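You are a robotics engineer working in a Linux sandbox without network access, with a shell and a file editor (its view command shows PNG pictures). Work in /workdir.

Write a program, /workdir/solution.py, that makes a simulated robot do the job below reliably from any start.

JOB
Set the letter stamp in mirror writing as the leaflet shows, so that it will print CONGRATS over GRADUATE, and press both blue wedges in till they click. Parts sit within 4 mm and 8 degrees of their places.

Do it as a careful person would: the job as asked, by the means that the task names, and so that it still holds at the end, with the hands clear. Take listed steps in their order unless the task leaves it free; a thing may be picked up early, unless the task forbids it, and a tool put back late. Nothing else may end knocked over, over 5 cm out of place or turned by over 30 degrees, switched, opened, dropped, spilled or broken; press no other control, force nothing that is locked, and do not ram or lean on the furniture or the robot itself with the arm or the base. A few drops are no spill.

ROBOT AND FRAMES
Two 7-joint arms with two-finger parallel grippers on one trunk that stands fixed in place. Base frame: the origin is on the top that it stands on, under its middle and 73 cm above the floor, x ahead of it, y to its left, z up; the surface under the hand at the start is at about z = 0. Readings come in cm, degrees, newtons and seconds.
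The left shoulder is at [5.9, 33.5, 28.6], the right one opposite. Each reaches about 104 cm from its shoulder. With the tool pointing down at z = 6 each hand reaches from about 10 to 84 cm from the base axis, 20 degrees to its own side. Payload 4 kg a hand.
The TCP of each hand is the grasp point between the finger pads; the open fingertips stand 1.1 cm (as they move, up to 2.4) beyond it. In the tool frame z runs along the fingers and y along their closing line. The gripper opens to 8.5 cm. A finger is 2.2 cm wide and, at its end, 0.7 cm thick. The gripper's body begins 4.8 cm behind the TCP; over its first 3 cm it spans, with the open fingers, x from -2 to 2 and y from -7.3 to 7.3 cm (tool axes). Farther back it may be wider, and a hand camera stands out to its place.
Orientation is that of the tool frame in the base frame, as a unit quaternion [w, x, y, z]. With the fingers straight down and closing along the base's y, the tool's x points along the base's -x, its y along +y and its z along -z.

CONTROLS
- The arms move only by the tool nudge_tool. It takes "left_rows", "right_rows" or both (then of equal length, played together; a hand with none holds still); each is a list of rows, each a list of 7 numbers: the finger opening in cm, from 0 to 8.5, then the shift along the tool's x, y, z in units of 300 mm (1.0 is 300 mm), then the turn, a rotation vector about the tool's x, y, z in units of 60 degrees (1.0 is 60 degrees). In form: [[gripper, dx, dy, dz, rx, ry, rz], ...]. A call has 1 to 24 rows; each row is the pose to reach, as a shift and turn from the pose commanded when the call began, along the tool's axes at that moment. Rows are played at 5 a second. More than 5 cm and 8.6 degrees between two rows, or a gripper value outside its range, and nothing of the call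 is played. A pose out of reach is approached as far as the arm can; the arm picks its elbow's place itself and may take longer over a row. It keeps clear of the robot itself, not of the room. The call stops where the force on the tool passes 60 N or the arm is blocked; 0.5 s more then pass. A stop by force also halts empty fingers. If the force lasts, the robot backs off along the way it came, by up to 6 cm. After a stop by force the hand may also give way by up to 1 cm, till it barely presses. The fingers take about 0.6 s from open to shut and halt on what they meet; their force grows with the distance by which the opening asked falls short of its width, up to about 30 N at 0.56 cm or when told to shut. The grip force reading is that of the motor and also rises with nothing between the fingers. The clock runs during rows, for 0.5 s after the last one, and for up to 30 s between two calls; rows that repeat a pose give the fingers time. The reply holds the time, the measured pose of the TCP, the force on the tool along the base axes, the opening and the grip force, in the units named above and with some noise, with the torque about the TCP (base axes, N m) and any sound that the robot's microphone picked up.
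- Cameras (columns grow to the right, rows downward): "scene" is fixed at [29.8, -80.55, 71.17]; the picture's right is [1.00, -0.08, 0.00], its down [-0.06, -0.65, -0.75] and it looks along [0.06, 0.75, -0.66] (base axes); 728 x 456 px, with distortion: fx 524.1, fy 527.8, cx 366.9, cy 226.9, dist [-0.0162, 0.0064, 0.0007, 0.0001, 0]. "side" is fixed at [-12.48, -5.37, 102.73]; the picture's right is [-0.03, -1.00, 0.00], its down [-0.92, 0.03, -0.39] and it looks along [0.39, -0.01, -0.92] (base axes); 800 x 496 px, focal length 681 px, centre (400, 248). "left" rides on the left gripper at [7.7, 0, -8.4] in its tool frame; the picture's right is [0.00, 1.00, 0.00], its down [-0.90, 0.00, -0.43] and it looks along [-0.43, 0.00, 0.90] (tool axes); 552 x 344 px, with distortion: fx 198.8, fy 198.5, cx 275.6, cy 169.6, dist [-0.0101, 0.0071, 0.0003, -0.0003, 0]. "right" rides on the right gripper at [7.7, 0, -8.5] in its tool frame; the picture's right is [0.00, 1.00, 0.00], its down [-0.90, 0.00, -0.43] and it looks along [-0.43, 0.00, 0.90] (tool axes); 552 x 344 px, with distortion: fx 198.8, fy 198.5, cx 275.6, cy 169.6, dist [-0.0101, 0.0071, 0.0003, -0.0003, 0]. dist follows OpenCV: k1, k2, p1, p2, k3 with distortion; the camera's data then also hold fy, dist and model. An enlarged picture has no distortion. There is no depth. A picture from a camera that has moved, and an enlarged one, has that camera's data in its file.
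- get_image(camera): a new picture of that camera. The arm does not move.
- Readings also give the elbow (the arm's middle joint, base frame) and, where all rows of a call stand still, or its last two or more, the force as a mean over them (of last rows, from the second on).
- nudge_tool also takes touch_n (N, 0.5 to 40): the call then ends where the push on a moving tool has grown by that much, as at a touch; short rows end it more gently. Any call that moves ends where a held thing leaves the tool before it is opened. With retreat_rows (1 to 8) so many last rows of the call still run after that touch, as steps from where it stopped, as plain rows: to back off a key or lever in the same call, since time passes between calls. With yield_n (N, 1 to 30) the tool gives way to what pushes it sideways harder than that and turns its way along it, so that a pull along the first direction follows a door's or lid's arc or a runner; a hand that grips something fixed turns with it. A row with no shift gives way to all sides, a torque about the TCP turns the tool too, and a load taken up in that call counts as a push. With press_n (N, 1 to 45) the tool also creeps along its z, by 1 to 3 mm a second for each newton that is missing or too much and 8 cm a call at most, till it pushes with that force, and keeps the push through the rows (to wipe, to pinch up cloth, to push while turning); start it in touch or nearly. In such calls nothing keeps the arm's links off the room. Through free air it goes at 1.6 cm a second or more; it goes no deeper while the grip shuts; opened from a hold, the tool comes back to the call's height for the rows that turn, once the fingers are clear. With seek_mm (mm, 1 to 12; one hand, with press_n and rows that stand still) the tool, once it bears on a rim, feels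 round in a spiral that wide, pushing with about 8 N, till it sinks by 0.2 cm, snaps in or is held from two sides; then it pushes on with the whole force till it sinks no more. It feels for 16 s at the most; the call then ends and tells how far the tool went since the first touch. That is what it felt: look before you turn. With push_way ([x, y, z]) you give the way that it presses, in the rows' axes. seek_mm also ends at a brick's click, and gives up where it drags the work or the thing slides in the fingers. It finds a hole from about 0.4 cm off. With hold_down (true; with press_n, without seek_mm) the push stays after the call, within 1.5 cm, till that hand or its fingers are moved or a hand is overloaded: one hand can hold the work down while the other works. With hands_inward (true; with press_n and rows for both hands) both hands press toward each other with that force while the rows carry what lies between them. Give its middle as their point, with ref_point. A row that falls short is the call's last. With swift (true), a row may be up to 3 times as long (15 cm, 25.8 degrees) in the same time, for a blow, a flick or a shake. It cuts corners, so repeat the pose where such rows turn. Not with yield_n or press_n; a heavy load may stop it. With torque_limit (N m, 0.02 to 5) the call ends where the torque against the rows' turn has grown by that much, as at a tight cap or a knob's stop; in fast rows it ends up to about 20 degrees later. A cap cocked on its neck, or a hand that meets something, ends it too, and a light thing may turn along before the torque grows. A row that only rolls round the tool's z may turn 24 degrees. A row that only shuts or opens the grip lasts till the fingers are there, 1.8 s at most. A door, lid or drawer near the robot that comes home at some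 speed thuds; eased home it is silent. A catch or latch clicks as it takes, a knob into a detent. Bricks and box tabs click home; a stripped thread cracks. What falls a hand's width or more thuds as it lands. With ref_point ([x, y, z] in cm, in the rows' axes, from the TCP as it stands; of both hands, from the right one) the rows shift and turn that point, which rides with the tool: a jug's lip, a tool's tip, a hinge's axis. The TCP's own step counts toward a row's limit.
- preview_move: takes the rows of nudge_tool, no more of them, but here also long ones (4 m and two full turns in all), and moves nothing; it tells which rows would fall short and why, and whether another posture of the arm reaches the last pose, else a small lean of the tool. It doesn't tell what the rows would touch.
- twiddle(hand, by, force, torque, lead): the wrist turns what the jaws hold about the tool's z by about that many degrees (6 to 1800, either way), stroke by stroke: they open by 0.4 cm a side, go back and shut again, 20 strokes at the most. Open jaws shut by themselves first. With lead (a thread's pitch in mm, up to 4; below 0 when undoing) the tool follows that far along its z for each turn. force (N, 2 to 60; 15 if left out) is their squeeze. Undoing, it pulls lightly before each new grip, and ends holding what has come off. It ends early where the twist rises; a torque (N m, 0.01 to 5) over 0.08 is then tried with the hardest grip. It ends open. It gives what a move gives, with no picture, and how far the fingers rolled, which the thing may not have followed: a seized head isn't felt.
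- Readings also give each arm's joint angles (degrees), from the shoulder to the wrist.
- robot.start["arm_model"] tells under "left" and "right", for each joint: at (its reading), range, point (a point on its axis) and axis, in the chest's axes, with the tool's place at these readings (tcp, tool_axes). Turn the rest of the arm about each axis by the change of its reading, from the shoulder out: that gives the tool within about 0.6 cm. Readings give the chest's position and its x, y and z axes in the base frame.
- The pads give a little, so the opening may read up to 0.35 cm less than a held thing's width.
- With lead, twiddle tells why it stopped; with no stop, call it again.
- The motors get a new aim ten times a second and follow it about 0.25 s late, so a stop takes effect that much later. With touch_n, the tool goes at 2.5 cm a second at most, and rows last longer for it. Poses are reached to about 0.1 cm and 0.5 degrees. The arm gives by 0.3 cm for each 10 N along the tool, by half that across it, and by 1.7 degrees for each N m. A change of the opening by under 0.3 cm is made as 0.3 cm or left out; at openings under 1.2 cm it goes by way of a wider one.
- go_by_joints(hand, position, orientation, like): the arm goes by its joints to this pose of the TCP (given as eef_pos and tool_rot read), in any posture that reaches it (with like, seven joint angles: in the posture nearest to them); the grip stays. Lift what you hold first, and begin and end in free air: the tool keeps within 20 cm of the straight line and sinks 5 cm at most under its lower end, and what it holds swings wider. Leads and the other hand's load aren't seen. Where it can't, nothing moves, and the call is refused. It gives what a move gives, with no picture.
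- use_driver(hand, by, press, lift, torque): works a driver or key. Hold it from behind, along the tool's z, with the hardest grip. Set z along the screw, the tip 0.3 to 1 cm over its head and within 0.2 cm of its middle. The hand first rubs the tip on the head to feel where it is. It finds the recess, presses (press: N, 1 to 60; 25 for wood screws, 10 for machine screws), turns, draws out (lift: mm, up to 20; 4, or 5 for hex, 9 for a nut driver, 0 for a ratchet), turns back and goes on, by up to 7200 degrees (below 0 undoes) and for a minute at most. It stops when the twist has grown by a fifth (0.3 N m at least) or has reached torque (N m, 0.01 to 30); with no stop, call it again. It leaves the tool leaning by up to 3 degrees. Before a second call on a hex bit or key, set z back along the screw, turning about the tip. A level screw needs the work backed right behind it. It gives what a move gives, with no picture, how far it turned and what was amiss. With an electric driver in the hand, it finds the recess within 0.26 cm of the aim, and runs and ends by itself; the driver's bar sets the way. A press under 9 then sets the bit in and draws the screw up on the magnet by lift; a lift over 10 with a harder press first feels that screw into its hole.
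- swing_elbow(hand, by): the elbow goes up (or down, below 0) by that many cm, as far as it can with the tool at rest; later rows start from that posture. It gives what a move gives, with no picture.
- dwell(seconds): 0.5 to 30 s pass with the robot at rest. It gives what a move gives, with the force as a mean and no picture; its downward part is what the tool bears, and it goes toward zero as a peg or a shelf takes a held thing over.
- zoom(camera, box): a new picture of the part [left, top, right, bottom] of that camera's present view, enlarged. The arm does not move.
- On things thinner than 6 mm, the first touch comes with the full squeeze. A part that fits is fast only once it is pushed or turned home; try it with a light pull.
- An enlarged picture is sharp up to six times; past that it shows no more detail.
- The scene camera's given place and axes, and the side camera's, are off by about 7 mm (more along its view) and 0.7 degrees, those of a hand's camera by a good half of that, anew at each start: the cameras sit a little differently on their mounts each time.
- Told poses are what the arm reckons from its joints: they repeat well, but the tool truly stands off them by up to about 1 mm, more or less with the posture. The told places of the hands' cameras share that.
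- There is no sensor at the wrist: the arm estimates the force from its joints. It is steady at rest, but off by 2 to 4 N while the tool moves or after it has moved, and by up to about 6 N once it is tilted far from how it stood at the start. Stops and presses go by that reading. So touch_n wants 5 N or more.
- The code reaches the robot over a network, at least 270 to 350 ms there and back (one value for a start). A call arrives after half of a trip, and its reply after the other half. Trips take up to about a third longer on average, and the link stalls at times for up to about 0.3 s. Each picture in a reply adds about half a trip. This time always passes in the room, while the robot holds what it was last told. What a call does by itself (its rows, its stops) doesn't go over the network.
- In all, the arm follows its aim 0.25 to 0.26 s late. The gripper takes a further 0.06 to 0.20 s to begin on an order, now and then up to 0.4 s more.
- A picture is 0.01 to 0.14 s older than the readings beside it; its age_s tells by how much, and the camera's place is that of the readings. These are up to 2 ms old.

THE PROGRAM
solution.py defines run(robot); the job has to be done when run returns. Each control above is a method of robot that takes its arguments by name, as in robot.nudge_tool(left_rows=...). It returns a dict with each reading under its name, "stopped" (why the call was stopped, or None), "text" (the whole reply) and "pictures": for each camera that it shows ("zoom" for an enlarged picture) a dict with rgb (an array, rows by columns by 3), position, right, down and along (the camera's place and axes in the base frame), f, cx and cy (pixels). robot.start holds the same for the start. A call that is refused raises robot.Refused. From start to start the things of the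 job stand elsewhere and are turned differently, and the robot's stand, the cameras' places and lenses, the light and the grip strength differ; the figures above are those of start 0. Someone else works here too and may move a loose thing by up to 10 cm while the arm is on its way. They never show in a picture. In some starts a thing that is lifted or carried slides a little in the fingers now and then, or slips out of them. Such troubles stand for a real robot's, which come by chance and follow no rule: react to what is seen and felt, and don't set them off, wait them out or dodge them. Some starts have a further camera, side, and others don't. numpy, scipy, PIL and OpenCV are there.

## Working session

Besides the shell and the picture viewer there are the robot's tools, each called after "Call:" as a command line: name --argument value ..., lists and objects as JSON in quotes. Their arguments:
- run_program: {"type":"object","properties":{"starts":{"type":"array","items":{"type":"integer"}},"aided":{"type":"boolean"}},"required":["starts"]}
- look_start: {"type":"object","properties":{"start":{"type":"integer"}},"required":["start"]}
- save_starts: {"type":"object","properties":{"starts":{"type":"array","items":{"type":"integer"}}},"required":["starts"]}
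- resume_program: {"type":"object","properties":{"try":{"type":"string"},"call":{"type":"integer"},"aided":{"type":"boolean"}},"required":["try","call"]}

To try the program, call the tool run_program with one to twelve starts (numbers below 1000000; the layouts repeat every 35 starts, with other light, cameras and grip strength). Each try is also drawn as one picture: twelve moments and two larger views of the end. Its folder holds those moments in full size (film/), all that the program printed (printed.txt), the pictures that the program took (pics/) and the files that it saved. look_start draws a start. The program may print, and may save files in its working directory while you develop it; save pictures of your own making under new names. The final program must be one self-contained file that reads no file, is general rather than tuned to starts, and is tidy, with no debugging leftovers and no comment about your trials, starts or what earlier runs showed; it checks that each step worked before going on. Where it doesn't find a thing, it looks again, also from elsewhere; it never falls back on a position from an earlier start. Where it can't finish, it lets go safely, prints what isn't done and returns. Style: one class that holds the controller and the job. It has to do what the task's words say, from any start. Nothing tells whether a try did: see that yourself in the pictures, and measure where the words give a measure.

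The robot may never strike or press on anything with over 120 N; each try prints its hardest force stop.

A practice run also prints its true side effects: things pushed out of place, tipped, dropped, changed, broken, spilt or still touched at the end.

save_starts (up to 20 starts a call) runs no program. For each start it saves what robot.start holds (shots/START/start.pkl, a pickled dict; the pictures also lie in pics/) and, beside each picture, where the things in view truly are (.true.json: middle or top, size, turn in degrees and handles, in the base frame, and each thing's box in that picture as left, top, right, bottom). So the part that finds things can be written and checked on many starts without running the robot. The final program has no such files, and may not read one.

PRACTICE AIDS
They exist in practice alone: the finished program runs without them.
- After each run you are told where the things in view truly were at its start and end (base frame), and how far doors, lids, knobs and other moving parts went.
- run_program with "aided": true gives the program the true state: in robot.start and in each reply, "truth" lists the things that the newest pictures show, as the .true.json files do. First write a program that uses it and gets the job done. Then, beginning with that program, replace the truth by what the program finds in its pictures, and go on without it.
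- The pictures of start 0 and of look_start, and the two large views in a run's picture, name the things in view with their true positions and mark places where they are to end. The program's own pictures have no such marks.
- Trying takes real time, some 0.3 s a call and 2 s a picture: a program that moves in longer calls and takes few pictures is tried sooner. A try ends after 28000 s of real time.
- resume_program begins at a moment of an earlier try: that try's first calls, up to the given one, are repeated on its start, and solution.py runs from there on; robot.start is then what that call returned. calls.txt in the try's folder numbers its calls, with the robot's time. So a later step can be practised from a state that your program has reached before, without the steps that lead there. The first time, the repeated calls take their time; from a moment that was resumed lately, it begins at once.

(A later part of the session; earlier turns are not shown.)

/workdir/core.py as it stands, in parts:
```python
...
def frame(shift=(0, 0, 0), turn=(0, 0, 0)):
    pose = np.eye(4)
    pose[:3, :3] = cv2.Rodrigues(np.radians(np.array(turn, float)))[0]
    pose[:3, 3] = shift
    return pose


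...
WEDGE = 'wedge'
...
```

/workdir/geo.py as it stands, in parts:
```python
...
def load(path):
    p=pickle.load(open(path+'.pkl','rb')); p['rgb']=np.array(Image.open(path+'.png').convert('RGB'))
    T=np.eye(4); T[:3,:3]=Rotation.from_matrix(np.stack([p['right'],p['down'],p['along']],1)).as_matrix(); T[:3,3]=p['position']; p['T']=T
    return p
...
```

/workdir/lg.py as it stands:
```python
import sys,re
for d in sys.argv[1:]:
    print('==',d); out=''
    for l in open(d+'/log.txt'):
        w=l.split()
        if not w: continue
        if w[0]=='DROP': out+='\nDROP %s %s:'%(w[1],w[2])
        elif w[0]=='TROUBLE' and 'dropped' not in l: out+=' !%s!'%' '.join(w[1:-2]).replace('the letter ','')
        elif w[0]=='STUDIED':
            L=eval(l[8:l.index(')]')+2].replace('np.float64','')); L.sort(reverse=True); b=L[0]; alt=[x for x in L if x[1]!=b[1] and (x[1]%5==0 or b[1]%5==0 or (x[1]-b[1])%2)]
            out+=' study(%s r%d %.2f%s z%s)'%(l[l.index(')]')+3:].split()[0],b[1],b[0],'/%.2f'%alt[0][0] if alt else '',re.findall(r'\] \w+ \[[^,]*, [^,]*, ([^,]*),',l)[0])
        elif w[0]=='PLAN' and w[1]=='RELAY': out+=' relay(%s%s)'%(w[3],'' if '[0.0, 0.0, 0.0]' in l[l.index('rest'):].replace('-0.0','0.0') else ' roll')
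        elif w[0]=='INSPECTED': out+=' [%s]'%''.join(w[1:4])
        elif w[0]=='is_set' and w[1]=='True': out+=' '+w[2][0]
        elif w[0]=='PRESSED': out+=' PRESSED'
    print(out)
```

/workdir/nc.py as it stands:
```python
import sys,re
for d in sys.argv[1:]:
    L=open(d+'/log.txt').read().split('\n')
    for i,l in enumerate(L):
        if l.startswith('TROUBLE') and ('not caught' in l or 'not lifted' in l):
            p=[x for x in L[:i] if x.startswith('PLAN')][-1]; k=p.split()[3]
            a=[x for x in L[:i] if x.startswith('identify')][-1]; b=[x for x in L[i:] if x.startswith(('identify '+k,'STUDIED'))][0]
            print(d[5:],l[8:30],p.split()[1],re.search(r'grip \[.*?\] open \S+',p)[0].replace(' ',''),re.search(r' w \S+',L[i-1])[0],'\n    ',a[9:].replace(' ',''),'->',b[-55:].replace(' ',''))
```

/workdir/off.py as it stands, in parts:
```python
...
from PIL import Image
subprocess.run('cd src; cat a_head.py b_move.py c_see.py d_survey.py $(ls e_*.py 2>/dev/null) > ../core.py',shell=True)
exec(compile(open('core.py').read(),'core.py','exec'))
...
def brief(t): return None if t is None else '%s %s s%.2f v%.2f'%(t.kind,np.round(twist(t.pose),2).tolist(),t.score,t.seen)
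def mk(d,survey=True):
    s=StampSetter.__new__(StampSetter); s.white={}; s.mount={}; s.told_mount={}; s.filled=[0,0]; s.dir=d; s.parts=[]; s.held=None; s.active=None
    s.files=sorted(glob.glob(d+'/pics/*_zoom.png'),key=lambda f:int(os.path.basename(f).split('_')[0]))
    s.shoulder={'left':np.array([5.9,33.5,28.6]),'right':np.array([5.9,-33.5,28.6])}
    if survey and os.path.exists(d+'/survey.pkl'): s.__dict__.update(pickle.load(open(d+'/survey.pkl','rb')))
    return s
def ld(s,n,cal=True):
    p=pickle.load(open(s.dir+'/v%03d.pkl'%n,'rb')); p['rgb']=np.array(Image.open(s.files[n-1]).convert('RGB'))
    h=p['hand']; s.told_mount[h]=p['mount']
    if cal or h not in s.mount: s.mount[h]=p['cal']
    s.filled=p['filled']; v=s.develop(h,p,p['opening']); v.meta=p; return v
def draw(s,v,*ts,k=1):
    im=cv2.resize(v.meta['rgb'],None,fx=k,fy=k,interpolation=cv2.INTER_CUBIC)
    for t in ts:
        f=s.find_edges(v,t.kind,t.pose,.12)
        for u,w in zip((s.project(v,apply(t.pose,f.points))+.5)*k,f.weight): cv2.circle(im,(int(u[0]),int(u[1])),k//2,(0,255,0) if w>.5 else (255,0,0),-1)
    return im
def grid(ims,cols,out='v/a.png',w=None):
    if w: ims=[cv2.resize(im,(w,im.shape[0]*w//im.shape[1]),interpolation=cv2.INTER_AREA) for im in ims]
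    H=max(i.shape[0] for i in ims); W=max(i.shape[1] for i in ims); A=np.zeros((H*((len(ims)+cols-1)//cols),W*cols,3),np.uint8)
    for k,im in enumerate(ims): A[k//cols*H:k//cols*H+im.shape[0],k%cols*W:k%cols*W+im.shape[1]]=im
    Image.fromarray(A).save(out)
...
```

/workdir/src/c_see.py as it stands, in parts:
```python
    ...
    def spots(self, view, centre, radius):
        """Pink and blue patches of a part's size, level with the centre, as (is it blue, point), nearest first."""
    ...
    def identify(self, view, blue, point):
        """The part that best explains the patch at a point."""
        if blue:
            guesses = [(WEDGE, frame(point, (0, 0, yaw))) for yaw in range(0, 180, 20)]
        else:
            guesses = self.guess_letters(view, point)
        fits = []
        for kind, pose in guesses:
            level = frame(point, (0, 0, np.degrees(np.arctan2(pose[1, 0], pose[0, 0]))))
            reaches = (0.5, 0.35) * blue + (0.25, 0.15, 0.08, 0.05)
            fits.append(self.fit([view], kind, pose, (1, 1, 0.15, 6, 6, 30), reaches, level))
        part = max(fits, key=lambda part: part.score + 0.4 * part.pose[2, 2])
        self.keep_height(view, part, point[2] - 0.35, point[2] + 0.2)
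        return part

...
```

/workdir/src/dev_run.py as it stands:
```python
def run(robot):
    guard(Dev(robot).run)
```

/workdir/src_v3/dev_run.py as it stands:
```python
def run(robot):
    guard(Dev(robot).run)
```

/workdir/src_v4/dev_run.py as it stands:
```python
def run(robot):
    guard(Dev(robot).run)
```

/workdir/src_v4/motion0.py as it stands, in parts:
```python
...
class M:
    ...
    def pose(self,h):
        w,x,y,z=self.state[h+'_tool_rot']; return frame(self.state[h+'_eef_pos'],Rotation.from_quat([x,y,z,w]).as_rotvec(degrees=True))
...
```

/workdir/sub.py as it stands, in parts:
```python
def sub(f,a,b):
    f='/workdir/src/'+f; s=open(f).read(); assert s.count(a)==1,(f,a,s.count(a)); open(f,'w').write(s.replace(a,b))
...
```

```bash
cd /workdir && cat > t1.py <<'E'
exec(open('off.py').read())
s=mk('runs/027_start142'); v=ld(s,102); fs=[]; f0=s.fit
def fit(*a,**k): fs.append(f0(*a,**k)); return fs[-1]
s.fit=fit
p=s.identify(v,True,[x for x in s.spots(v,np.r_[14.2,-20.8,1],6) if x[0]][0][1])
for f in fs: print(brief(f))
q=f0([v],WEDGE,frame((14.2,-20.84,0.67),(0,0,94)),(1,1,0.15,1,1,30)); print(brief(q))
v2=ld(s,107)
s2=mk('runs/027_start145'); v3=ld(s2,107)
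grid([draw(s,v,p,k=2),draw(s,v,q,k=2),v2.meta['rgb'],draw(s2,v3,SimpleNamespace(kind='holder',pose=v3.meta['holder']),k=2)],2,w=800)
E
python3 t1.py; grep -A1 "^view 107" runs/027_start145/log.txt; grep "^holder" runs/027_start145/log.txt | awk -F'[][,]' '{printf "%s ",$2}'; grep "^is_set" runs/027_start145/log.txt | cut -c8-50 | paste - - -
```

```text
wedge [13.71, -20.48, 1.0, 1.04, -0.21, 3.47] s0.48 v1.00
wedge [14.65, -20.42, 1.0, 1.02, -0.07, 3.82] s0.48 v1.00
wedge [14.1, -21.03, 1.02, -2.24, 2.87, 58.54] s0.10 v1.00
wedge [14.2, -20.86, 0.65, 0.31, -0.75, 93.68] s0.95 v1.00
wedge [14.17, -20.51, 0.65, 24.19, -22.47, 91.53] s1.00 v1.00
wedge [14.2, -20.86, 0.66, 0.36, -0.84, 93.67] s0.95 v1.00
wedge [14.17, -20.49, 0.67, 25.54, -24.17, 91.25] s0.65 v1.00
wedge [14.23, -20.96, 0.98, 4.96, 1.36, 115.57] s0.15 v1.00
wedge [14.3, -20.82, 0.92, -0.48, 4.75, 138.93] s0.18 v1.00
wedge [14.2, -20.85, 0.63, 0.36, -0.5, 93.75] s0.95 v1.00
view 107 right f 199.3
holder True [0.01, -0.01, 0.02, 0.05, 0.01, 0.01] 1.0 0.547
-0.01 -0.1 0.03 0.03 -0.01 0.0 -0.01 0.0 0.0 0.01 0.01 0.01 0.04 -0.08 0.05 -0.14 -0.0 0.01 -0.01 0.02 -0.04 0.0 -0.02 0.06 0.24 -0.17 -0.11 0.08 -0.02 -0.03 -0.05 0.11 True C [-0.07, 0.07, -0.15] 0.876	True O [0.05, -0.01, 0.48] 0.86	True N [-0.02, 0.04, 0.21] 0.809
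True G [-0.2, 0.01, 1.84] 0.852	True R [-0.03, 0.02, 0.41] 0.785	True A [-0.04, 0.05, 0.26] 0.788
True T [-0.02, 0.02, -0.01] 0.852	True S [-0.17, 0.05, 0.08] 0.814	True wedge [-0.19, 0.08, 0.03] 0.724
True G [-0.01, 0.02, 0.18] 0.886	True R [-0.04, 0.12, 0.13] 0.861	True A [-0.01, 0.05, 0.04] 0.864
True D [0.05, -0.02, -0.27] 0.743	True U [0.04, 0.02, -0.53] 0.866	True A [-0.08, 0.02, 0.17] 0.83
True T [0.01, -0.01, -0.21] 0.834	True E [-0.04, 0.0, -0.75] 0.802	
```

View /workdir/v/a.png

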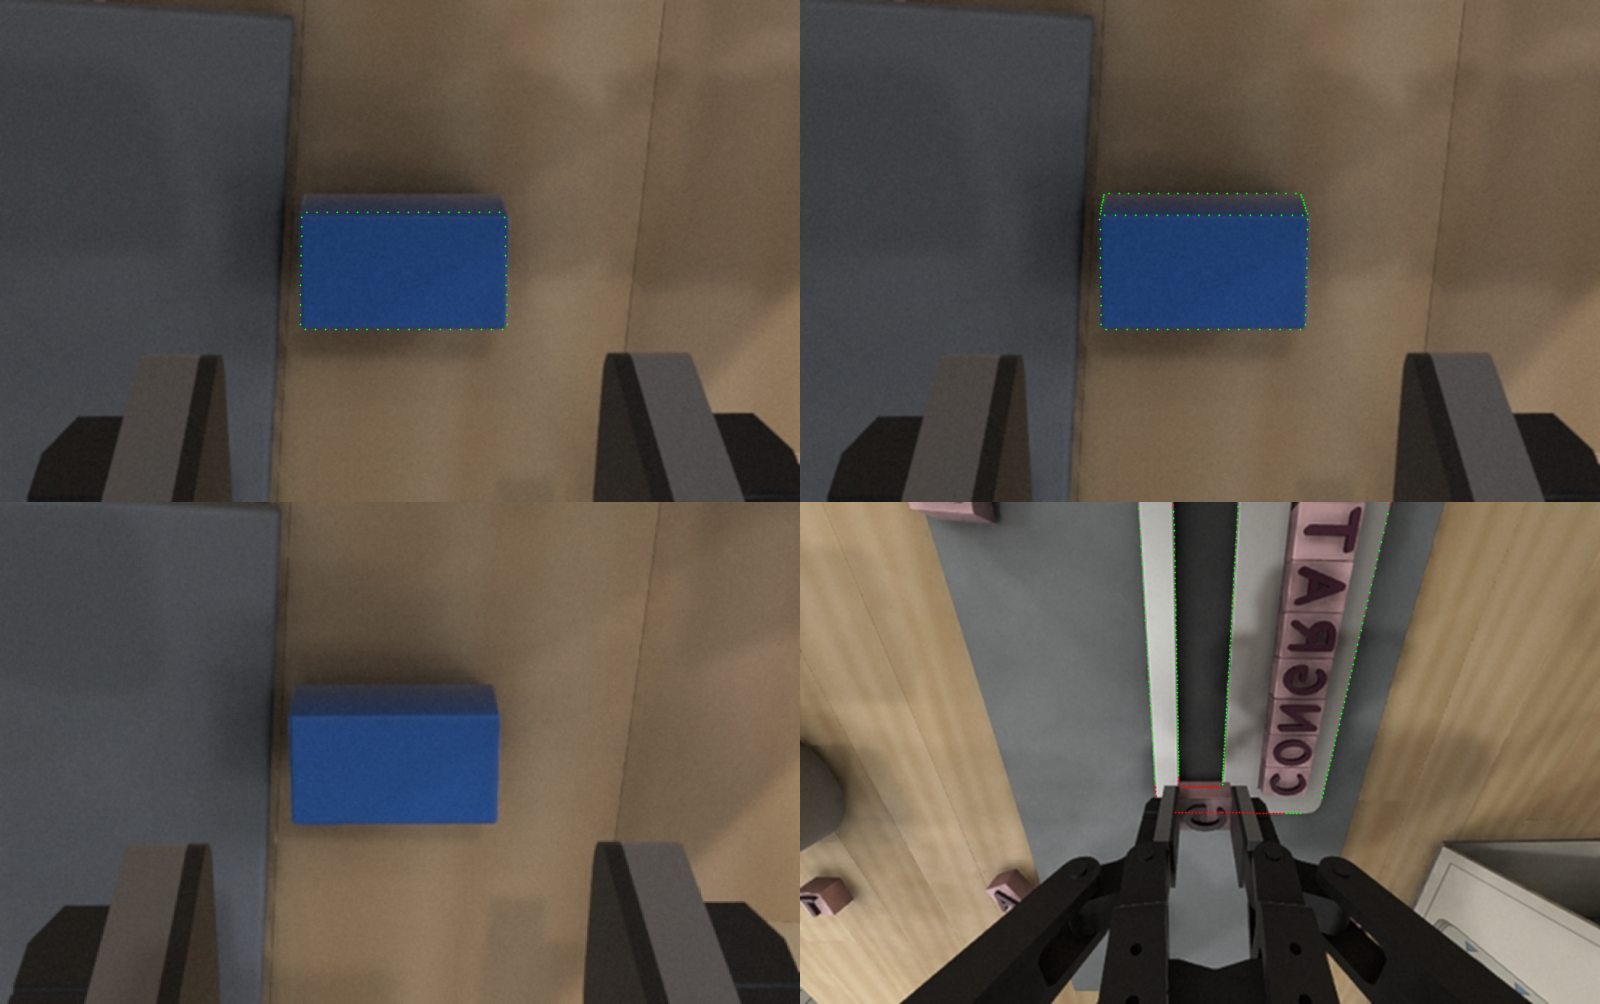

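```bash
cd /workdir && cat > p.py <<'E'
from sub import *
sub('c_see.py','''        part = max(fits, key=lambda part: part.score + 0.4 * part.pose[2, 2])
''','''        # A wedge has no letter that tells its tilt, so the more level of its fits counts for more.
        part = max(fits, key=lambda part: part.score + 2 * blue * part.pose[2, 2])
''')
E
python3 p.py && cat > t9.py <<'E'
exec(open('off.py').read())
import re
from multiprocessing import Pool
cv2.setNumThreads(1)
items=[it for it in pickle.load(open('wedges.pkl','rb')) if it[2]<1100 and it[0]>'runs/02']+[('runs/027_start142',102,988,[14.2,-20.84,0.67,0,0,94],1)]
def one(it):
    d,n,f,p,sc=it; s=mk(d); v=ld(s,n); q=s.identify(v,True,[x for x in s.spots(v,np.r_[p[:2],1],6) if x[0]][0][1])
    t=lambda P:np.degrees(np.arccos(P[2,2]))
    return d[5:],n,sc,round(t(frame(p[:3],p[3:]))),round(q.score,2),round(t(q.pose)),round(norm(q.pose[:3,3]-p[:3]),2)
with Pool(2) as P: R=P.map(one,items)
print(len(R))
for r in R:
    if abs(r[3]-r[5])>2 or r[6]>0.1 or r is R[-1]: print(*r)
E
OMP_NUM_THREADS=1 python3 t9.py; ./build.sh dev_run.py
```

```text
multiprocessing.pool.RemoteTraceback: 
"""
Traceback (most recent call last):
  File "/workdir/t9.py", line 7, in one
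    d,n,f,p,sc=it; s=mk(d); v=ld(s,n); q=s.identify(v,True,[x for x in s.spots(v,np.r_[p[:2],1],6) if x[0]][0][1])
                                                           ~~~~~~~~~~~~~~~~~~~~~~~~~~~~~~~~~~~~~~~~~~~~~~~~^^^
IndexError: list index out of range
"""

The above exception was the direct cause of the following exception:

Traceback (most recent call last):
  File "/workdir/t9.py", line 10, in <module>
    with Pool(2) as P: R=P.map(one,items)
                         ~~~~~^^^^^^^^^^^
IndexError: list index out of range
```

Call:
run_program --starts '[152,153,154,155,156,157,158,159,160,161,162,163]'

```text
start 152: the program ran to its end; ended at 1033 s after 548 calls; force stops 0; side effects: none; picture: runs/028_start152/film.png
truly, at the start (base frame, cm): stamp holder middle [42.7, 13.8, 1.2], turned -175.0 degrees; letter c tile middle [43.2, 28.5, 1.1], turned -32.0 degrees; letter o tile middle [42.6, 23.7, 1.3], turned 147.0 degrees; letter n tile middle [26.4, 21.8, 1.3], turned -29.0 degrees; letter g tile middle [45.4, -7.2, 0.9], turned -159.0 degrees; letter r tile middle [42.0, 2.7, 1.3], turned -21.0 degrees; letter a tile middle [24.0, -2.4, 1.3], turned -40.0 degrees; letter t tile middle [10.1, -4.4, 0.9], turned 149.0 degrees; letter s tile middle [16.5, 2.4, 0.9], turned 30.0 degrees; letter g tile middle [40.7, -18.1, 1.3], turned 121.0 degrees; letter r tile middle [9.2, 0.3, 0.9], turned 64.0 degrees; letter a tile middle [24.5, 5.6, 1.3], turned 104.0 degrees; letter d tile middle [30.3, 37.1, 1.3], turned 114.0 degrees; letter u tile middle [20.9, 33.8, 1.3], turned 77.0 degrees; letter a tile middle [34.4, 43.1, 1.3], turned 85.0 degrees; letter t tile middle [27.2, 41.6, 1.3], turned 129.0 degrees
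truly, at the end (base frame, cm): stamp holder middle [42.7, 13.7, 1.2], turned -174.0 degrees; letter c tile middle [35.9, 10.6, 2.4], turned -174.0 degrees; letter o tile middle [37.7, 10.8, 2.4], turned -174.0 degrees; letter n tile middle [39.5, 11.1, 2.3], turned -174.0 degrees; letter g tile middle [35.5, 15.1, 2.5], turned -174.0 degrees; letter r tile middle [43.1, 11.4, 2.1], turned -174.0 degrees; letter a tile middle [44.9, 11.6, 2.1], turned -174.0 degrees; letter t tile middle [46.7, 11.8, 2.0], turned -174.0 degrees; letter s tile middle [48.4, 12.0, 1.9], turned -174.0 degrees; letter g tile middle [41.3, 11.3, 2.2], turned -174.0 degrees; letter r tile middle [37.2, 15.3, 2.4], turned -174.0 degrees; letter a tile middle [39.0, 15.5, 2.3], turned -174.0 degrees; letter d tile middle [40.8, 15.7, 2.2], turned -174.0 degrees; letter u tile middle [42.6, 15.9, 2.2], turned -174.0 degrees; letter a tile middle [44.4, 16.1, 2.1], turned -174.0 degrees; letter t tile middle [46.2, 16.3, 2.0], turned -174.0 degrees
Both rows are set and locked.

start 153: the program ran to its end; ended at 832 s after 502 calls; force stops 0; side effects: none; picture: runs/028_start153/film.png
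truly, at the start (base frame, cm): stamp holder middle [34.7, 3.5, 1.2], turned -90.0 degrees; letter c tile middle [24.6, 7.0, 1.3], turned -164.0 degrees; letter o tile middle [19.8, 28.2, 1.1], turned 76.0 degrees; letter n tile middle [39.5, 24.9, 1.3], turned 16.0 degrees; letter g tile middle [47.5, -8.1, 0.9], turned 30.0 degrees; letter r tile middle [39.0, -11.6, 1.3], turned -28.0 degrees; letter a tile middle [29.7, -17.7, 1.3], turned 15.0 degrees; letter t tile middle [14.9, -19.2, 0.9], turned -171.0 degrees; letter s tile middle [19.6, -14.2, 1.1], turned 98.0 degrees; letter g tile middle [44.5, -30.1, 0.9], turned 62.0 degrees; letter r tile middle [21.4, -6.9, 1.3], turned -117.0 degrees; letter a tile middle [26.5, -2.9, 1.3], turned -67.0 degrees; letter d tile middle [42.1, 12.7, 1.3], turned -25.0 degrees; letter u tile middle [40.5, 18.3, 1.3], turned 150.0 degrees; letter a tile middle [26.8, 25.8, 1.3], turned -130.0 degrees; letter t tile middle [43.5, 4.3, 1.1], turned -46.0 degrees
truly, at the end (base frame, cm): stamp holder middle [34.8, 3.4, 1.2], turned -90.0 degrees; letter c tile middle [37.1, -3.7, 2.2], turned -90.0 degrees; letter o tile middle [37.1, -1.9, 2.2], turned 90.0 degrees; letter n tile middle [37.1, -0.1, 2.2], turned 90.0 degrees; letter g tile middle [37.1, 1.7, 2.2], turned -90.0 degrees; letter r tile middle [32.6, -1.9, 2.2], turned -90.0 degrees; letter a tile middle [32.6, 5.3, 2.2], turned -90.0 degrees; letter t tile middle [32.5, 7.1, 2.2], turned -90.0 degrees; letter s tile middle [37.1, 8.9, 2.2], turned 91.0 degrees; letter g tile middle [32.6, -3.7, 2.2], turned -90.0 degrees; letter r tile middle [37.1, 3.5, 2.2], turned -90.0 degrees; letter a tile middle [32.6, -0.1, 2.2], turned -90.0 degrees; letter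 d tile middle [32.6, 1.7, 2.2], turned -90.0 degrees; letter u tile middle [32.5, 3.5, 2.2], turned -90.0 degrees; letter a tile middle [37.1, 5.3, 2.2], turned -90.0 degrees; letter t tile middle [37.1, 7.1, 2.2], turned -90.0 degrees
309 the letter N did not get to its place
Both rows are set and locked.

start 154: the program ran to its end; ended at 1061 s after 577 calls; force stops 0; side effects: none; picture: runs/028_start154/film.png
truly, at the start (base frame, cm): stamp holder middle [34.7, 3.5, 1.2], turned -90.0 degrees; letter c tile middle [43.8, 31.4, 0.9], turned -2.0 degrees; letter o tile middle [20.3, 24.2, 1.2], turned 61.0 degrees; letter n tile middle [19.8, 16.8, 1.1], turned 111.0 degrees; letter g tile middle [43.8, -26.0, 1.1], turned -154.0 degrees; letter r tile middle [45.2, -5.7, 0.9], turned -177.0 degrees; letter a tile middle [25.2, -27.7, 1.3], turned 160.0 degrees; letter t tile middle [21.5, -14.4, 1.3], turned -14.0 degrees; letter s tile middle [12.0, -8.6, 0.9], turned -76.0 degrees; letter g tile middle [45.5, -10.1, 0.9], turned 158.0 degrees; letter r tile middle [6.4, -17.8, 0.9], turned -70.0 degrees; letter a tile middle [4.4, -9.1, 0.9], turned -148.0 degrees; letter d tile middle [43.7, 5.2, 1.1], turned -83.0 degrees; letter u tile middle [24.1, 0.9, 1.3], turned 179.0 degrees; letter a tile middle [39.3, 33.9, 1.3], turned -82.0 degrees; letter t tile middle [26.3, 6.3, 1.3], turned 41.0 degrees
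truly, at the end (base frame, cm): stamp holder middle [34.5, 3.3, 1.2], turned -90.0 degrees; letter c tile middle [36.8, -3.8, 2.2], turned -90.0 degrees; letter o tile middle [36.8, -2.0, 2.2], turned 90.0 degrees; letter n tile middle [36.8, -0.2, 2.2], turned -90.0 degrees; letter g tile middle [32.2, -3.8, 2.2], turned -90.0 degrees; letter r tile middle [36.8, 3.4, 2.2], turned -90.0 degrees; letter a tile middle [36.8, 5.2, 2.2], turned -91.0 degrees; letter t tile middle [36.8, 7.0, 2.2], turned -91.0 degrees; letter s tile middle [36.8, 8.8, 2.2], turned -91.0 degrees; letter g tile middle [36.8, 1.6, 2.2], turned -90.0 degrees; letter r tile middle [32.3, -2.0, 2.2], turned -90.0 degrees; letter a tile middle [32.2, -0.2, 2.2], turned -90.0 degrees; letter d tile middle [32.3, 1.6, 2.2], turned -90.0 degrees; letter u tile middle [32.3, 3.4, 2.2], turned -90.0 degrees; letter a tile middle [32.3, 5.2, 2.2], turned -90.0 degrees; letter t tile middle [32.3, 7.0, 2.2], turned -90.0 degrees
275 the letter N did not get to its place
744 the letter R did not get to its place
Both rows are set and locked.

start 155: the program ran to its end; ended at 814 s after 451 calls; force stops 0; side effects: none; picture: runs/028_start155/film.png
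truly, at the start (base frame, cm): stamp holder middle [34.7, 3.5, 1.2], turned -90.0 degrees; letter c tile middle [23.6, 19.1, 1.3], turned -71.0 degrees; letter o tile middle [37.8, 16.5, 1.3], turned 58.0 degrees; letter n tile middle [32.5, 36.7, 0.9], turned 81.0 degrees; letter g tile middle [43.2, -33.9, 0.9], turned -96.0 degrees; letter r tile middle [42.2, -9.7, 1.3], turned -3.0 degrees; letter a tile middle [19.9, -26.4, 1.1], turned -29.0 degrees; letter t tile middle [3.7, -17.6, 0.9], turned -12.0 degrees; letter s tile middle [5.8, -9.8, 0.9], turned -58.0 degrees; letter g tile middle [47.8, -24.4, 0.9], turned 49.0 degrees; letter r tile middle [14.5, -7.8, 0.9], turned 29.0 degrees; letter a tile middle [28.2, -25.3, 1.3], turned -22.0 degrees; letter d tile middle [34.7, 28.9, 1.3], turned 58.0 degrees; letter u tile middle [27.0, 14.8, 1.3], turned -33.0 degrees; letter a tile middle [43.3, 11.4, 1.1], turned -52.0 degrees; letter t tile middle [26.3, 30.6, 1.3], turned 117.0 degrees
truly, at the end (base frame, cm): stamp holder middle [34.8, 3.5, 1.2], turned -90.0 degrees; letter c tile middle [37.1, -3.6, 2.2], turned -90.0 degrees; letter o tile middle [37.0, -1.8, 2.2], turned 90.0 degrees; letter n tile middle [37.0, 0.0, 2.2], turned 90.0 degrees; letter g tile middle [37.1, 1.8, 2.2], turned -90.0 degrees; letter r tile middle [37.0, 3.6, 2.2], turned -90.0 degrees; letter a tile middle [32.5, 5.4, 2.2], turned -90.0 degrees; letter t tile middle [32.5, 7.2, 2.2], turned -90.0 degrees; letter s tile middle [37.0, 9.0, 2.2], turned -90.0 degrees; letter g tile middle [32.5, -3.6, 2.2], turned -90.0 degrees; letter r tile middle [32.6, -1.8, 2.2], turned -90.0 degrees; letter a tile middle [32.5, 0.0, 2.2], turned -90.0 degrees; letter d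 tile middle [32.5, 1.8, 2.2], turned -90.0 degrees; letter u tile middle [32.5, 3.6, 2.2], turned -90.0 degrees; letter a tile middle [37.0, 5.4, 2.2], turned -90.0 degrees; letter t tile middle [37.0, 7.2, 2.2], turned -90.0 degrees
Both rows are set and locked.

start 156: the program ran to its end; ended at 766 s after 435 calls; force stops 0; side effects: none; picture: runs/028_start156/film.png
truly, at the start (base frame, cm): stamp holder middle [34.7, -6.5, 1.2], turned -90.0 degrees; letter c tile middle [29.3, 26.2, 1.1], turned -25.0 degrees; letter o tile middle [29.7, 12.4, 1.3], turned -125.0 degrees; letter n tile middle [21.7, -10.4, 1.3], turned -33.0 degrees; letter g tile middle [45.6, -20.0, 0.9], turned 84.0 degrees; letter r tile middle [48.3, -26.1, 0.9], turned 163.0 degrees; letter a tile middle [31.3, -19.8, 1.3], turned -93.0 degrees; letter t tile middle [20.4, -21.3, 1.2], turned -75.0 degrees; letter s tile middle [14.2, -19.6, 0.9], turned -79.0 degrees; letter g tile middle [41.7, -25.3, 1.3], turned 102.0 degrees; letter r tile middle [25.5, -37.2, 1.3], turned 49.0 degrees; letter a tile middle [20.8, -36.5, 1.3], turned -54.0 degrees; letter d tile middle [22.7, 3.1, 1.3], turned -176.0 degrees; letter u tile middle [43.2, -13.3, 1.2], turned 24.0 degrees; letter a tile middle [27.2, -1.4, 1.3], turned 64.0 degrees; letter t tile middle [35.4, 13.4, 1.3], turned -170.0 degrees
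truly, at the end (base frame, cm): stamp holder middle [34.8, -6.6, 1.2], turned -90.0 degrees; letter c tile middle [37.0, -13.8, 2.2], turned -90.0 degrees; letter o tile middle [37.0, -11.9, 2.2], turned -90.0 degrees; letter n tile middle [37.0, -10.1, 2.2], turned -90.0 degrees; letter g tile middle [32.5, -13.8, 2.2], turned -90.0 degrees; letter r tile middle [37.0, -6.5, 2.2], turned -91.0 degrees; letter a tile middle [37.1, -4.7, 2.2], turned -90.0 degrees; letter t tile middle [32.5, -3.0, 2.2], turned -90.0 degrees; letter s tile middle [37.1, -1.1, 2.2], turned -90.0 degrees; letter g tile middle [37.0, -8.3, 2.2], turned -91.0 degrees; letter r tile middle [32.5, -12.0, 2.2], turned -90.0 degrees; letter a tile middle [32.6, -4.8, 2.2], turned -90.0 degrees; letter d tile middle [32.6, -8.4, 2.2], turned -90.0 degrees; letter u tile middle [32.5, -6.6, 2.2], turned -90.0 degrees; letter a tile middle [32.5, -10.2, 2.2], turned -90.0 degrees; letter t tile middle [37.0, -2.9, 2.2], turned -91.0 degrees
Both rows are set and locked.

start 157: the program ran to its end; ended at 971 s after 502 calls; force stops 0; side effects: none; picture: runs/028_start157/film.png
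truly, at the start (base frame, cm): stamp holder middle [29.7, 8.5, 1.2], turned -90.0 degrees; letter c tile middle [15.9, 12.6, 1.3], turned -100.0 degrees; letter o tile middle [17.2, 33.7, 1.3], turned 156.0 degrees; letter n tile middle [28.6, 41.7, 1.1], turned -60.0 degrees; letter g tile middle [42.9, -20.4, 0.9], turned -104.0 degrees; letter r tile middle [31.6, -25.7, 0.9], turned 13.0 degrees; letter t tile middle [27.2, -19.0, 1.3], turned 67.0 degrees; letter s tile middle [19.8, -8.6, 1.3], turned -80.0 degrees; letter g tile middle [42.3, -3.1, 0.9], turned -157.0 degrees; letter r tile middle [24.1, -12.8, 1.3], turned 20.0 degrees; letter a tile middle [7.1, -6.9, 0.9], turned -60.0 degrees; letter d tile middle [14.5, 19.8, 0.9], turned -164.0 degrees; letter u tile middle [38.2, 21.2, 1.2], turned 67.0 degrees; letter a tile middle [38.6, 39.1, 1.0], turned -176.0 degrees; letter t tile middle [19.8, 22.0, 1.3], turned 109.0 degrees; letter e tile middle [25.1, 36.0, 1.3], turned -162.0 degrees
truly, at the end (base frame, cm): stamp holder middle [29.8, 8.3, 1.2], turned -90.0 degrees; letter c tile middle [32.0, 1.2, 2.2], turned -90.0 degrees; letter o tile middle [32.0, 3.0, 2.2], turned -90.0 degrees; letter n tile middle [32.0, 4.8, 2.2], turned -91.0 degrees; letter g tile middle [27.5, 1.2, 2.2], turned -90.0 degrees; letter r tile middle [27.6, 3.0, 2.2], turned -91.0 degrees; letter a tile middle [32.1, 10.2, 2.2], turned -90.0 degrees; letter t tile middle [32.1, 12.1, 2.2], turned -91.0 degrees; letter s tile middle [32.1, 13.9, 2.2], turned -91.0 degrees; letter g tile middle [32.0, 6.6, 2.2], turned -91.0 degrees; letter r tile middle [32.1, 8.4, 2.2], turned -91.0 degrees; letter a tile middle [27.5, 4.9, 2.2], turned -90.0 degrees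; letter d tile middle [27.5, 6.7, 2.2], turned -90.0 degrees; letter u tile middle [27.6, 8.5, 2.2], turned -90.0 degrees; letter a tile middle [27.5, 10.3, 2.2], turned -90.0 degrees; letter t tile middle [27.6, 12.1, 2.2], turned -90.0 degrees
335 the letter R was not caught between the fingers
789 the letter A did not get to its place
Both rows are set and locked.

start 158: the program ran to its end; ended at 774 s after 431 calls; force stops 0; side effects: none; picture: runs/028_start158/film.png
truly, at the start (base frame, cm): stamp holder middle [35.1, -5.4, 1.2], turned -91.0 degrees; letter c tile middle [39.4, 11.7, 1.3], turned -76.0 degrees; letter o tile middle [29.3, 18.3, 1.3], turned -59.0 degrees; letter n tile middle [31.2, 24.8, 1.3], turned 160.0 degrees; letter g tile middle [43.3, -19.4, 1.1], turned 12.0 degrees; letter r tile middle [41.3, -27.3, 1.3], turned -170.0 degrees; letter a tile middle [22.3, -34.6, 1.3], turned 61.0 degrees; letter t tile middle [19.7, -25.8, 1.1], turned 110.0 degrees; letter s tile middle [12.6, -24.8, 0.9], turned -102.0 degrees; letter g tile middle [37.5, -25.4, 1.3], turned 14.0 degrees; letter r tile middle [30.8, -21.6, 1.3], turned -113.0 degrees; letter a tile middle [29.7, -30.5, 1.3], turned 41.0 degrees; letter d tile middle [43.4, -10.4, 1.2], turned 118.0 degrees; letter u tile middle [40.8, 25.1, 1.3], turned -50.0 degrees; letter a tile middle [20.7, 5.9, 1.1], turned -41.0 degrees; letter t tile middle [26.3, 10.7, 1.3], turned -77.0 degrees
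truly, at the end (base frame, cm): stamp holder middle [35.2, -5.5, 1.2], turned -91.0 degrees; letter c tile middle [37.2, -12.7, 2.2], turned -91.0 degrees; letter o tile middle [37.3, -10.9, 2.2], turned -91.0 degrees; letter n tile middle [37.4, -9.1, 2.2], turned 89.0 degrees; letter g tile middle [32.8, -12.6, 2.2], turned -91.0 degrees; letter r tile middle [32.8, -10.8, 2.2], turned -91.0 degrees; letter a tile middle [33.0, -3.6, 2.2], turned -91.0 degrees; letter t tile middle [33.0, -1.8, 2.2], turned -91.0 degrees; letter s tile middle [37.6, -0.1, 2.2], turned -91.0 degrees; letter g tile middle [37.4, -7.3, 2.2], turned -91.0 degrees; letter r tile middle [37.4, -5.5, 2.2], turned -91.0 degrees; letter a tile middle [32.9, -9.0, 2.2], turned -91.0 degrees; letter d tile middle [32.9, -7.2, 2.2], turned -91.0 degrees; letter u tile middle [33.0, -5.4, 2.2], turned -91.0 degrees; letter a tile middle [37.5, -3.7, 2.2], turned -91.0 degrees; letter t tile middle [37.5, -1.9, 2.2], turned -91.0 degrees
Both rows are set and locked.

start 159: the program ran to its end; ended at 793 s after 474 calls; force stops 0; side effects: none; picture: runs/028_start159/film.png
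truly, at the start (base frame, cm): stamp holder middle [41.3, 13.7, 1.2], turned -125.0 degrees; letter c tile middle [26.0, 35.8, 1.3], turned 72.0 degrees; letter o tile middle [34.0, 32.5, 1.3], turned 69.0 degrees; letter n tile middle [40.8, 33.8, 1.3], turned 160.0 degrees; letter g tile middle [46.6, -9.3, 0.9], turned -131.0 degrees; letter r tile middle [48.4, -0.3, 0.9], turned 1.0 degrees; letter a tile middle [20.8, 2.5, 1.3], turned -13.0 degrees; letter t tile middle [29.3, -0.1, 1.3], turned 92.0 degrees; letter s tile middle [27.2, -14.0, 1.3], turned 156.0 degrees; letter g tile middle [34.8, -17.8, 1.3], turned 130.0 degrees; letter r tile middle [20.1, -2.0, 1.1], turned 124.0 degrees; letter a tile middle [20.1, -14.0, 1.1], turned 54.0 degrees; letter d tile middle [38.5, 46.1, 1.1], turned 80.0 degrees; letter u tile middle [36.9, 39.7, 1.3], turned 14.0 degrees; letter a tile middle [24.4, 22.9, 1.3], turned 58.0 degrees; letter t tile middle [21.8, 35.7, 1.3], turned 4.0 degrees
truly, at the end (base frame, cm): stamp holder middle [41.3, 13.9, 1.2], turned -125.0 degrees; letter c tile middle [39.0, 6.7, 2.2], turned -125.0 degrees; letter o tile middle [40.1, 8.2, 2.2], turned 55.0 degrees; letter n tile middle [41.1, 9.7, 2.2], turned -125.0 degrees; letter g tile middle [35.3, 9.3, 2.2], turned -125.0 degrees; letter r tile middle [43.2, 12.7, 2.2], turned -125.0 degrees; letter a tile middle [37.4, 12.3, 2.2], turned -125.0 degrees; letter t tile middle [45.3, 15.6, 2.2], turned -125.0 degrees; letter s tile middle [46.3, 17.1, 2.2], turned -125.0 degrees; letter g tile middle [42.1, 11.2, 2.2], turned -125.0 degrees; letter r tile middle [36.3, 10.8, 2.2], turned -125.0 degrees; letter a tile middle [44.2, 14.2, 2.2], turned -125.0 degrees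; letter d tile middle [38.4, 13.8, 2.2], turned -125.0 degrees; letter u tile middle [39.5, 15.2, 2.2], turned -125.0 degrees; letter a tile middle [40.5, 16.7, 2.2], turned -125.0 degrees; letter t tile middle [41.6, 18.2, 2.2], turned -125.0 degrees
384 the letter S is not where it was seen
Both rows are set and locked.

start 160: the program ran to its end; ended at 893 s after 460 calls; force stops 0; side effects: none; picture: runs/028_start160/film.png
truly, at the start (base frame, cm): stamp holder middle [42.1, 19.6, 1.2], turned -165.0 degrees; letter c tile middle [43.0, -1.1, 1.1], turned 160.0 degrees; letter o tile middle [27.0, 13.0, 1.3], turned -24.0 degrees; letter n tile middle [37.4, 34.4, 1.3], turned -82.0 degrees; letter g tile middle [47.6, -17.9, 0.9], turned -13.0 degrees; letter r tile middle [38.9, -27.3, 1.3], turned -80.0 degrees; letter a tile middle [25.8, -22.1, 1.3], turned -154.0 degrees; letter t tile middle [19.6, -18.5, 1.2], turned -131.0 degrees; letter s tile middle [13.3, -14.3, 0.9], turned 17.0 degrees; letter g tile middle [40.5, -34.3, 0.9], turned -84.0 degrees; letter r tile middle [26.5, -17.6, 1.3], turned 83.0 degrees; letter a tile middle [16.0, -24.0, 0.9], turned 96.0 degrees; letter d tile middle [25.5, 7.2, 1.3], turned 106.0 degrees; letter u tile middle [27.7, 0.2, 1.3], turned -12.0 degrees; letter a tile middle [31.7, 8.5, 1.3], turned 85.0 degrees; letter t tile middle [21.9, 29.6, 1.3], turned 86.0 degrees
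truly, at the end (base frame, cm): stamp holder middle [41.9, 19.4, 1.2], turned -165.0 degrees; letter c tile middle [35.7, 15.4, 2.2], turned -166.0 degrees; letter o tile middle [37.5, 15.9, 2.2], turned 16.0 degrees; letter n tile middle [39.3, 16.4, 2.2], turned -165.0 degrees; letter g tile middle [41.0, 16.9, 2.2], turned -165.0 degrees; letter r tile middle [36.3, 20.3, 2.2], turned -164.0 degrees; letter a tile middle [38.0, 20.7, 2.2], turned -164.0 degrees; letter t tile middle [46.3, 18.3, 2.1], turned -165.0 degrees; letter s tile middle [48.0, 18.8, 2.1], turned -165.0 degrees; letter g tile middle [34.6, 19.7, 2.2], turned -165.0 degrees; letter r tile middle [42.8, 17.3, 2.2], turned -165.0 degrees; letter a tile middle [43.3, 22.1, 2.2], turned -164.0 degrees; letter d tile middle [39.8, 21.2, 2.2], turned -164.0 degrees; letter u tile middle [41.5, 21.7, 2.2], turned -165.0 degrees; letter a tile middle [44.5, 17.8, 2.2], turned -165.0 degrees; letter t tile middle [45.0, 22.6, 2.1], turned -164.0 degrees
Both rows are set and locked.

start 161: the program ran to its end; ended at 1285 s after 741 calls; force stops 0; side effects: none; picture: runs/028_start161/film.png
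truly, at the start (base frame, cm): stamp holder middle [36.0, 17.9, 1.2], turned -177.0 degrees; letter c tile middle [24.4, 40.9, 1.1], turned -127.0 degrees; letter o tile middle [38.5, 4.1, 1.1], turned -172.0 degrees; letter n tile middle [18.4, 36.1, 1.3], turned -91.0 degrees; letter g tile middle [41.6, -4.0, 0.9], turned 44.0 degrees; letter r tile middle [32.7, -25.0, 1.1], turned 23.0 degrees; letter a tile middle [24.5, -1.0, 1.3], turned 115.0 degrees; letter t tile middle [14.5, -11.9, 0.9], turned 32.0 degrees; letter s tile middle [6.9, -6.5, 0.9], turned 100.0 degrees; letter g tile middle [42.6, -17.5, 0.9], turned 159.0 degrees; letter r tile middle [14.9, -20.3, 1.1], turned 166.0 degrees; letter a tile middle [24.1, -7.5, 1.3], turned 162.0 degrees; letter d tile middle [37.4, 30.0, 1.3], turned -50.0 degrees; letter u tile middle [33.9, 3.0, 1.3], turned 79.0 degrees; letter a tile middle [14.7, 34.4, 0.9], turned 2.0 degrees; letter t tile middle [18.9, 19.5, 1.3], turned 100.0 degrees
truly, at the end (base frame, cm): stamp holder middle [36.0, 17.6, 1.2], turned -178.0 degrees; letter c tile middle [29.0, 15.1, 2.2], turned -178.0 degrees; letter o tile middle [30.8, 15.1, 2.2], turned -178.0 degrees; letter n tile middle [32.6, 15.2, 2.2], turned -178.0 degrees; letter g tile middle [28.8, 19.6, 2.2], turned -178.0 degrees; letter r tile middle [30.6, 19.7, 2.2], turned -178.0 degrees; letter a tile middle [38.0, 15.5, 2.2], turned -178.0 degrees; letter t tile middle [39.8, 15.6, 2.2], turned -178.0 degrees; letter s tile middle [41.6, 15.7, 2.1], turned -178.0 degrees; letter g tile middle [34.4, 15.3, 2.2], turned -178.0 degrees; letter r tile middle [36.2, 15.4, 2.2], turned -178.0 degrees; letter a tile middle [32.4, 19.7, 2.2], turned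 -178.0 degrees; letter d tile middle [34.2, 19.8, 2.2], turned -178.0 degrees; letter u tile middle [36.0, 19.9, 2.2], turned -178.0 degrees; letter a tile middle [37.8, 19.9, 2.2], turned -178.0 degrees; letter t tile middle [39.6, 20.0, 2.2], turned -178.0 degrees
586 the letter G was not lifted
980 the letter D does not go into its slot
Both rows are set and locked.

start 162: the program ran to its end; ended at 725 s after 438 calls; force stops 0; side effects: none; picture: runs/028_start162/film.png
truly, at the start (base frame, cm): stamp holder middle [34.7, 3.5, 1.2], turned -90.0 degrees; letter c tile middle [21.0, 18.0, 1.3], turned -61.0 degrees; letter o tile middle [23.8, 12.6, 1.3], turned 14.0 degrees; letter n tile middle [22.7, 7.3, 1.3], turned -73.0 degrees; letter g tile middle [47.7, -6.8, 0.9], turned -13.0 degrees; letter r tile middle [41.7, -13.9, 1.3], turned -96.0 degrees; letter a tile middle [12.0, -9.2, 0.9], turned 92.0 degrees; letter t tile middle [21.9, -8.3, 1.3], turned -150.0 degrees; letter s tile middle [9.4, -19.0, 0.9], turned -148.0 degrees; letter g tile middle [41.2, -23.4, 1.3], turned -92.0 degrees; letter r tile middle [31.2, -18.0, 1.3], turned 115.0 degrees; letter a tile middle [25.7, -5.6, 1.3], turned 180.0 degrees; letter d tile middle [42.6, 22.1, 1.3], turned 36.0 degrees; letter u tile middle [43.6, 0.7, 1.1], turned 92.0 degrees; letter a tile middle [31.0, 19.3, 1.3], turned 125.0 degrees; letter t tile middle [44.0, 16.3, 1.1], turned -65.0 degrees
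truly, at the end (base frame, cm): stamp holder middle [34.7, 3.4, 1.2], turned -90.0 degrees; letter c tile middle [37.0, -3.7, 2.2], turned -90.0 degrees; letter o tile middle [36.9, -1.9, 2.2], turned 90.0 degrees; letter n tile middle [36.9, -0.1, 2.2], turned -90.0 degrees; letter g tile middle [32.5, -3.7, 2.2], turned -90.0 degrees; letter r tile middle [36.9, 3.5, 2.2], turned -90.0 degrees; letter a tile middle [32.4, -0.1, 2.2], turned -90.0 degrees; letter t tile middle [36.9, 7.1, 2.2], turned -90.0 degrees; letter s tile middle [37.0, 9.0, 2.2], turned 91.0 degrees; letter g tile middle [36.9, 1.7, 2.2], turned -90.0 degrees; letter r tile middle [32.5, -1.9, 2.2], turned -90.0 degrees; letter a tile middle [36.9, 5.3, 2.2], turned -90.0 degrees; letter d tile middle [32.4, 1.7, 2.2], turned -90.0 degrees; letter u tile middle [32.5, 3.5, 2.2], turned -90.0 degrees; letter a tile middle [32.4, 5.3, 2.2], turned -90.0 degrees; letter t tile middle [32.5, 7.1, 2.2], turned -90.0 degrees
Both rows are set and locked.

start 163: the program ran to its end; ended at 1032 s after 549 calls; force stops 0; side effects: none; picture: runs/028_start163/film.png
truly, at the start (base frame, cm): stamp holder middle [39.6, 10.4, 1.2], turned -179.0 degrees; letter c tile middle [24.7, 18.5, 1.3], turned 11.0 degrees; letter o tile middle [42.9, 36.5, 1.1], turned -170.0 degrees; letter n tile middle [33.3, 36.1, 1.1], turned -104.0 degrees; letter g tile middle [46.7, -6.2, 0.9], turned -173.0 degrees; letter r tile middle [41.2, -26.9, 1.3], turned 168.0 degrees; letter a tile middle [29.9, -27.3, 1.3], turned -158.0 degrees; letter t tile middle [18.8, -16.0, 0.9], turned -2.0 degrees; letter s tile middle [28.7, -20.4, 1.3], turned 91.0 degrees; letter g tile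 middle [41.4, -14.6, 1.3], turned -180.0 degrees; letter r tile middle [22.4, -19.4, 1.3], turned 77.0 degrees; letter a tile middle [24.1, -2.5, 1.3], turned -129.0 degrees; letter d tile middle [41.8, 28.0, 1.3], turned 48.0 degrees; letter u tile middle [20.2, 13.8, 1.2], turned 44.0 degrees; letter a tile middle [20.8, 2.8, 1.3], turned 178.0 degrees; letter t tile middle [39.7, 36.1, 1.1], turned -6.0 degrees
truly, at the end (base frame, cm): stamp holder middle [39.5, 10.2, 1.2], turned -179.0 degrees; letter c tile middle [32.5, 7.8, 2.2], turned -179.0 degrees; letter o tile middle [34.3, 7.8, 2.2], turned 1.0 degrees; letter n tile middle [36.1, 7.9, 2.2], turned -179.0 degrees; letter g tile middle [32.4, 12.3, 2.2], turned -179.0 degrees; letter r tile middle [34.2, 12.4, 2.2], turned -179.0 degrees; letter a tile middle [36.0, 12.3, 2.2], turned -179.0 degrees; letter t tile middle [43.3, 7.9, 2.2], turned -179.0 degrees; letter s tile middle [45.1, 8.0, 2.2], turned -179.0 degrees; letter g tile middle [37.9, 7.9, 2.2], turned -179.0 degrees; letter r tile middle [39.7, 7.9, 2.2], turned -179.0 degrees; letter a tile middle [41.4, 12.4, 2.2], turned -179.0 degrees; letter d tile middle [37.8, 12.4, 2.2], turned -179.0 degrees; letter u tile middle [39.6, 12.4, 2.2], turned -179.0 degrees; letter a tile middle [41.5, 7.9, 2.2], turned -179.0 degrees; letter t tile middle [43.2, 12.5, 2.2], turned -179.0 degrees
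695 the letter A did not get to its place
889 the letter T did not get to its place
Both rows are set and locked.
```

```bash
cd /workdir && python3 lg.py runs/028_* | sed 's/study(wedge r0 [^)]*) study(wedge r0 [^)]*) //' ; python3 nc.py runs/028_*; sed -i 's/^    d,n,f,p,sc=it; s=mk(d); v=ld(s,n); q=.*/    d,n,f,p,sc=it; s=mk(d); v=ld(s,n); sp=[x for x in s.spots(v,np.r_[p[:2],1],6) if x[0]]\n    if not sp: return d[5:],n,"nospot",0,0,99,0\n    q=s.identify(v,True,sp[0][1])/' t9.py && OMP_NUM_THREADS=1 python3 t9.py
```

```text
== runs/028_start152
 study(wedge r0 0.98 z0.97) C O N G R A relay(T) T S [8[8,0]] w PRESSED G relay(R) R A D U A T E [17[9,8]] w PRESSED [18[9,9]]
== runs/028_start153
 C O !N did not get to its place! [2[2,0]] N G R A T S [8[8,0]] G R A D U A T E [17[9,8]] [18[9,9]]
== runs/028_start154
 C O !N did not get to its place! [2[2,0]] study(N r3 0.41 z1.32) study(N r1 0.59 z1.34) relay(N roll) study(N r3 0.70 z1.29) relay(N roll) study(N r0 0.83 z1.09) N G R A T S [8[8,0]] G !R did not get to its place! [10[9,1]] R relay(A) A D U relay(A) A T E [17[9,8]] w PRESSED [18[9,9]]
== runs/028_start155
 C O N G R A T S [8[8,0]] w PRESSED G R A D U A T E [17[9,8]] w PRESSED [18[9,9]]
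== runs/028_start156
 C O N G R A T S [8[8,0]] w PRESSED G R A D U A T E [17[9,8]] [18[9,9]]
== runs/028_start157
 C O N G !R was not caught between the fingers! [4[4,0]] R A T S [8[8,0]] relay(G) G R A D U relay(A) !A did not get to its place! [14[9,5]] A T E [17[9,8]] [18[9,9]]
== runs/028_start158
 C O N G R A T S [8[8,0]] w PRESSED G R A D U A T E [17[9,8]] [18[9,9]]
== runs/028_start159
 C O N G R A T !S is not where it was seen! [7[7,0]] S [8[8,0]] w PRESSED G R A D U A T E [17[9,8]] w PRESSED [18[9,9]]
== runs/028_start160
 C O N G R A T S [8[8,0]] w PRESSED G R A D U A T E [17[9,8]] w PRESSED [18[9,9]]
== runs/028_start161
 C O relay(N) N G R A T S [8[8,0]] w PRESSED !G was not lifted! [9[9,0]] study(G r5 0.85 z0.96) relay(G roll) study(G r5 0.78 z1.36) relay(G roll) study(G r3 0.74 z1.22) relay(G roll) study(G r0 0.94 z1.02) G relay(R) R A !D does not go into its slot! [12[9,3]] D U relay(A) study(A r0 0.92 z1.02) A T E [17[9,8]] w PRESSED [18[9,9]]
== runs/028_start162
 C O N G R A T S [8[8,0]] w PRESSED G R A D U A T E [17[9,8]] w PRESSED [18[9,9]]
== runs/028_start163
 C relay(O) O N G R A T S [8[8,0]] w PRESSED G R A D U !A did not get to its place! [14[9,5]] study(A r3 0.59 z1.35) relay(A roll) study(A r3 0.70 z1.36) relay(A roll) study(A r0 0.85 z1.15) A !T did not get to its place! [15[9,6]] T E [17[9,8]] w PRESSED [18[9,9]]
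028_start157 the letter R was not c direct grip[-0.3,0.0,2.53,0.0,-0.0,180.0]open3.3  w 0.0 
     R[31.64,-25.65,0.78,0.18,0.87,13.16]s0.91v1.00 -> yR[24.71,-29.97,0.65,1.27,0.28,19.8]s0.90v1.00
028_start161 the letter G was not l direct grip[-1.08,0.0,2.65,0.0,-24.0,0.0]open3.3  w 0.0 
     G[41.68,-3.98,0.69,0.31,-1.42,43.45]s0.90v1.00 -> 46,-7.06,0.96,37.78,-175.87,-1.22]s0.85v1.0018s
66
023_start33 122 nospot 0 0 99 0
027_start142 102 1 0 0.95 1 0.03
```

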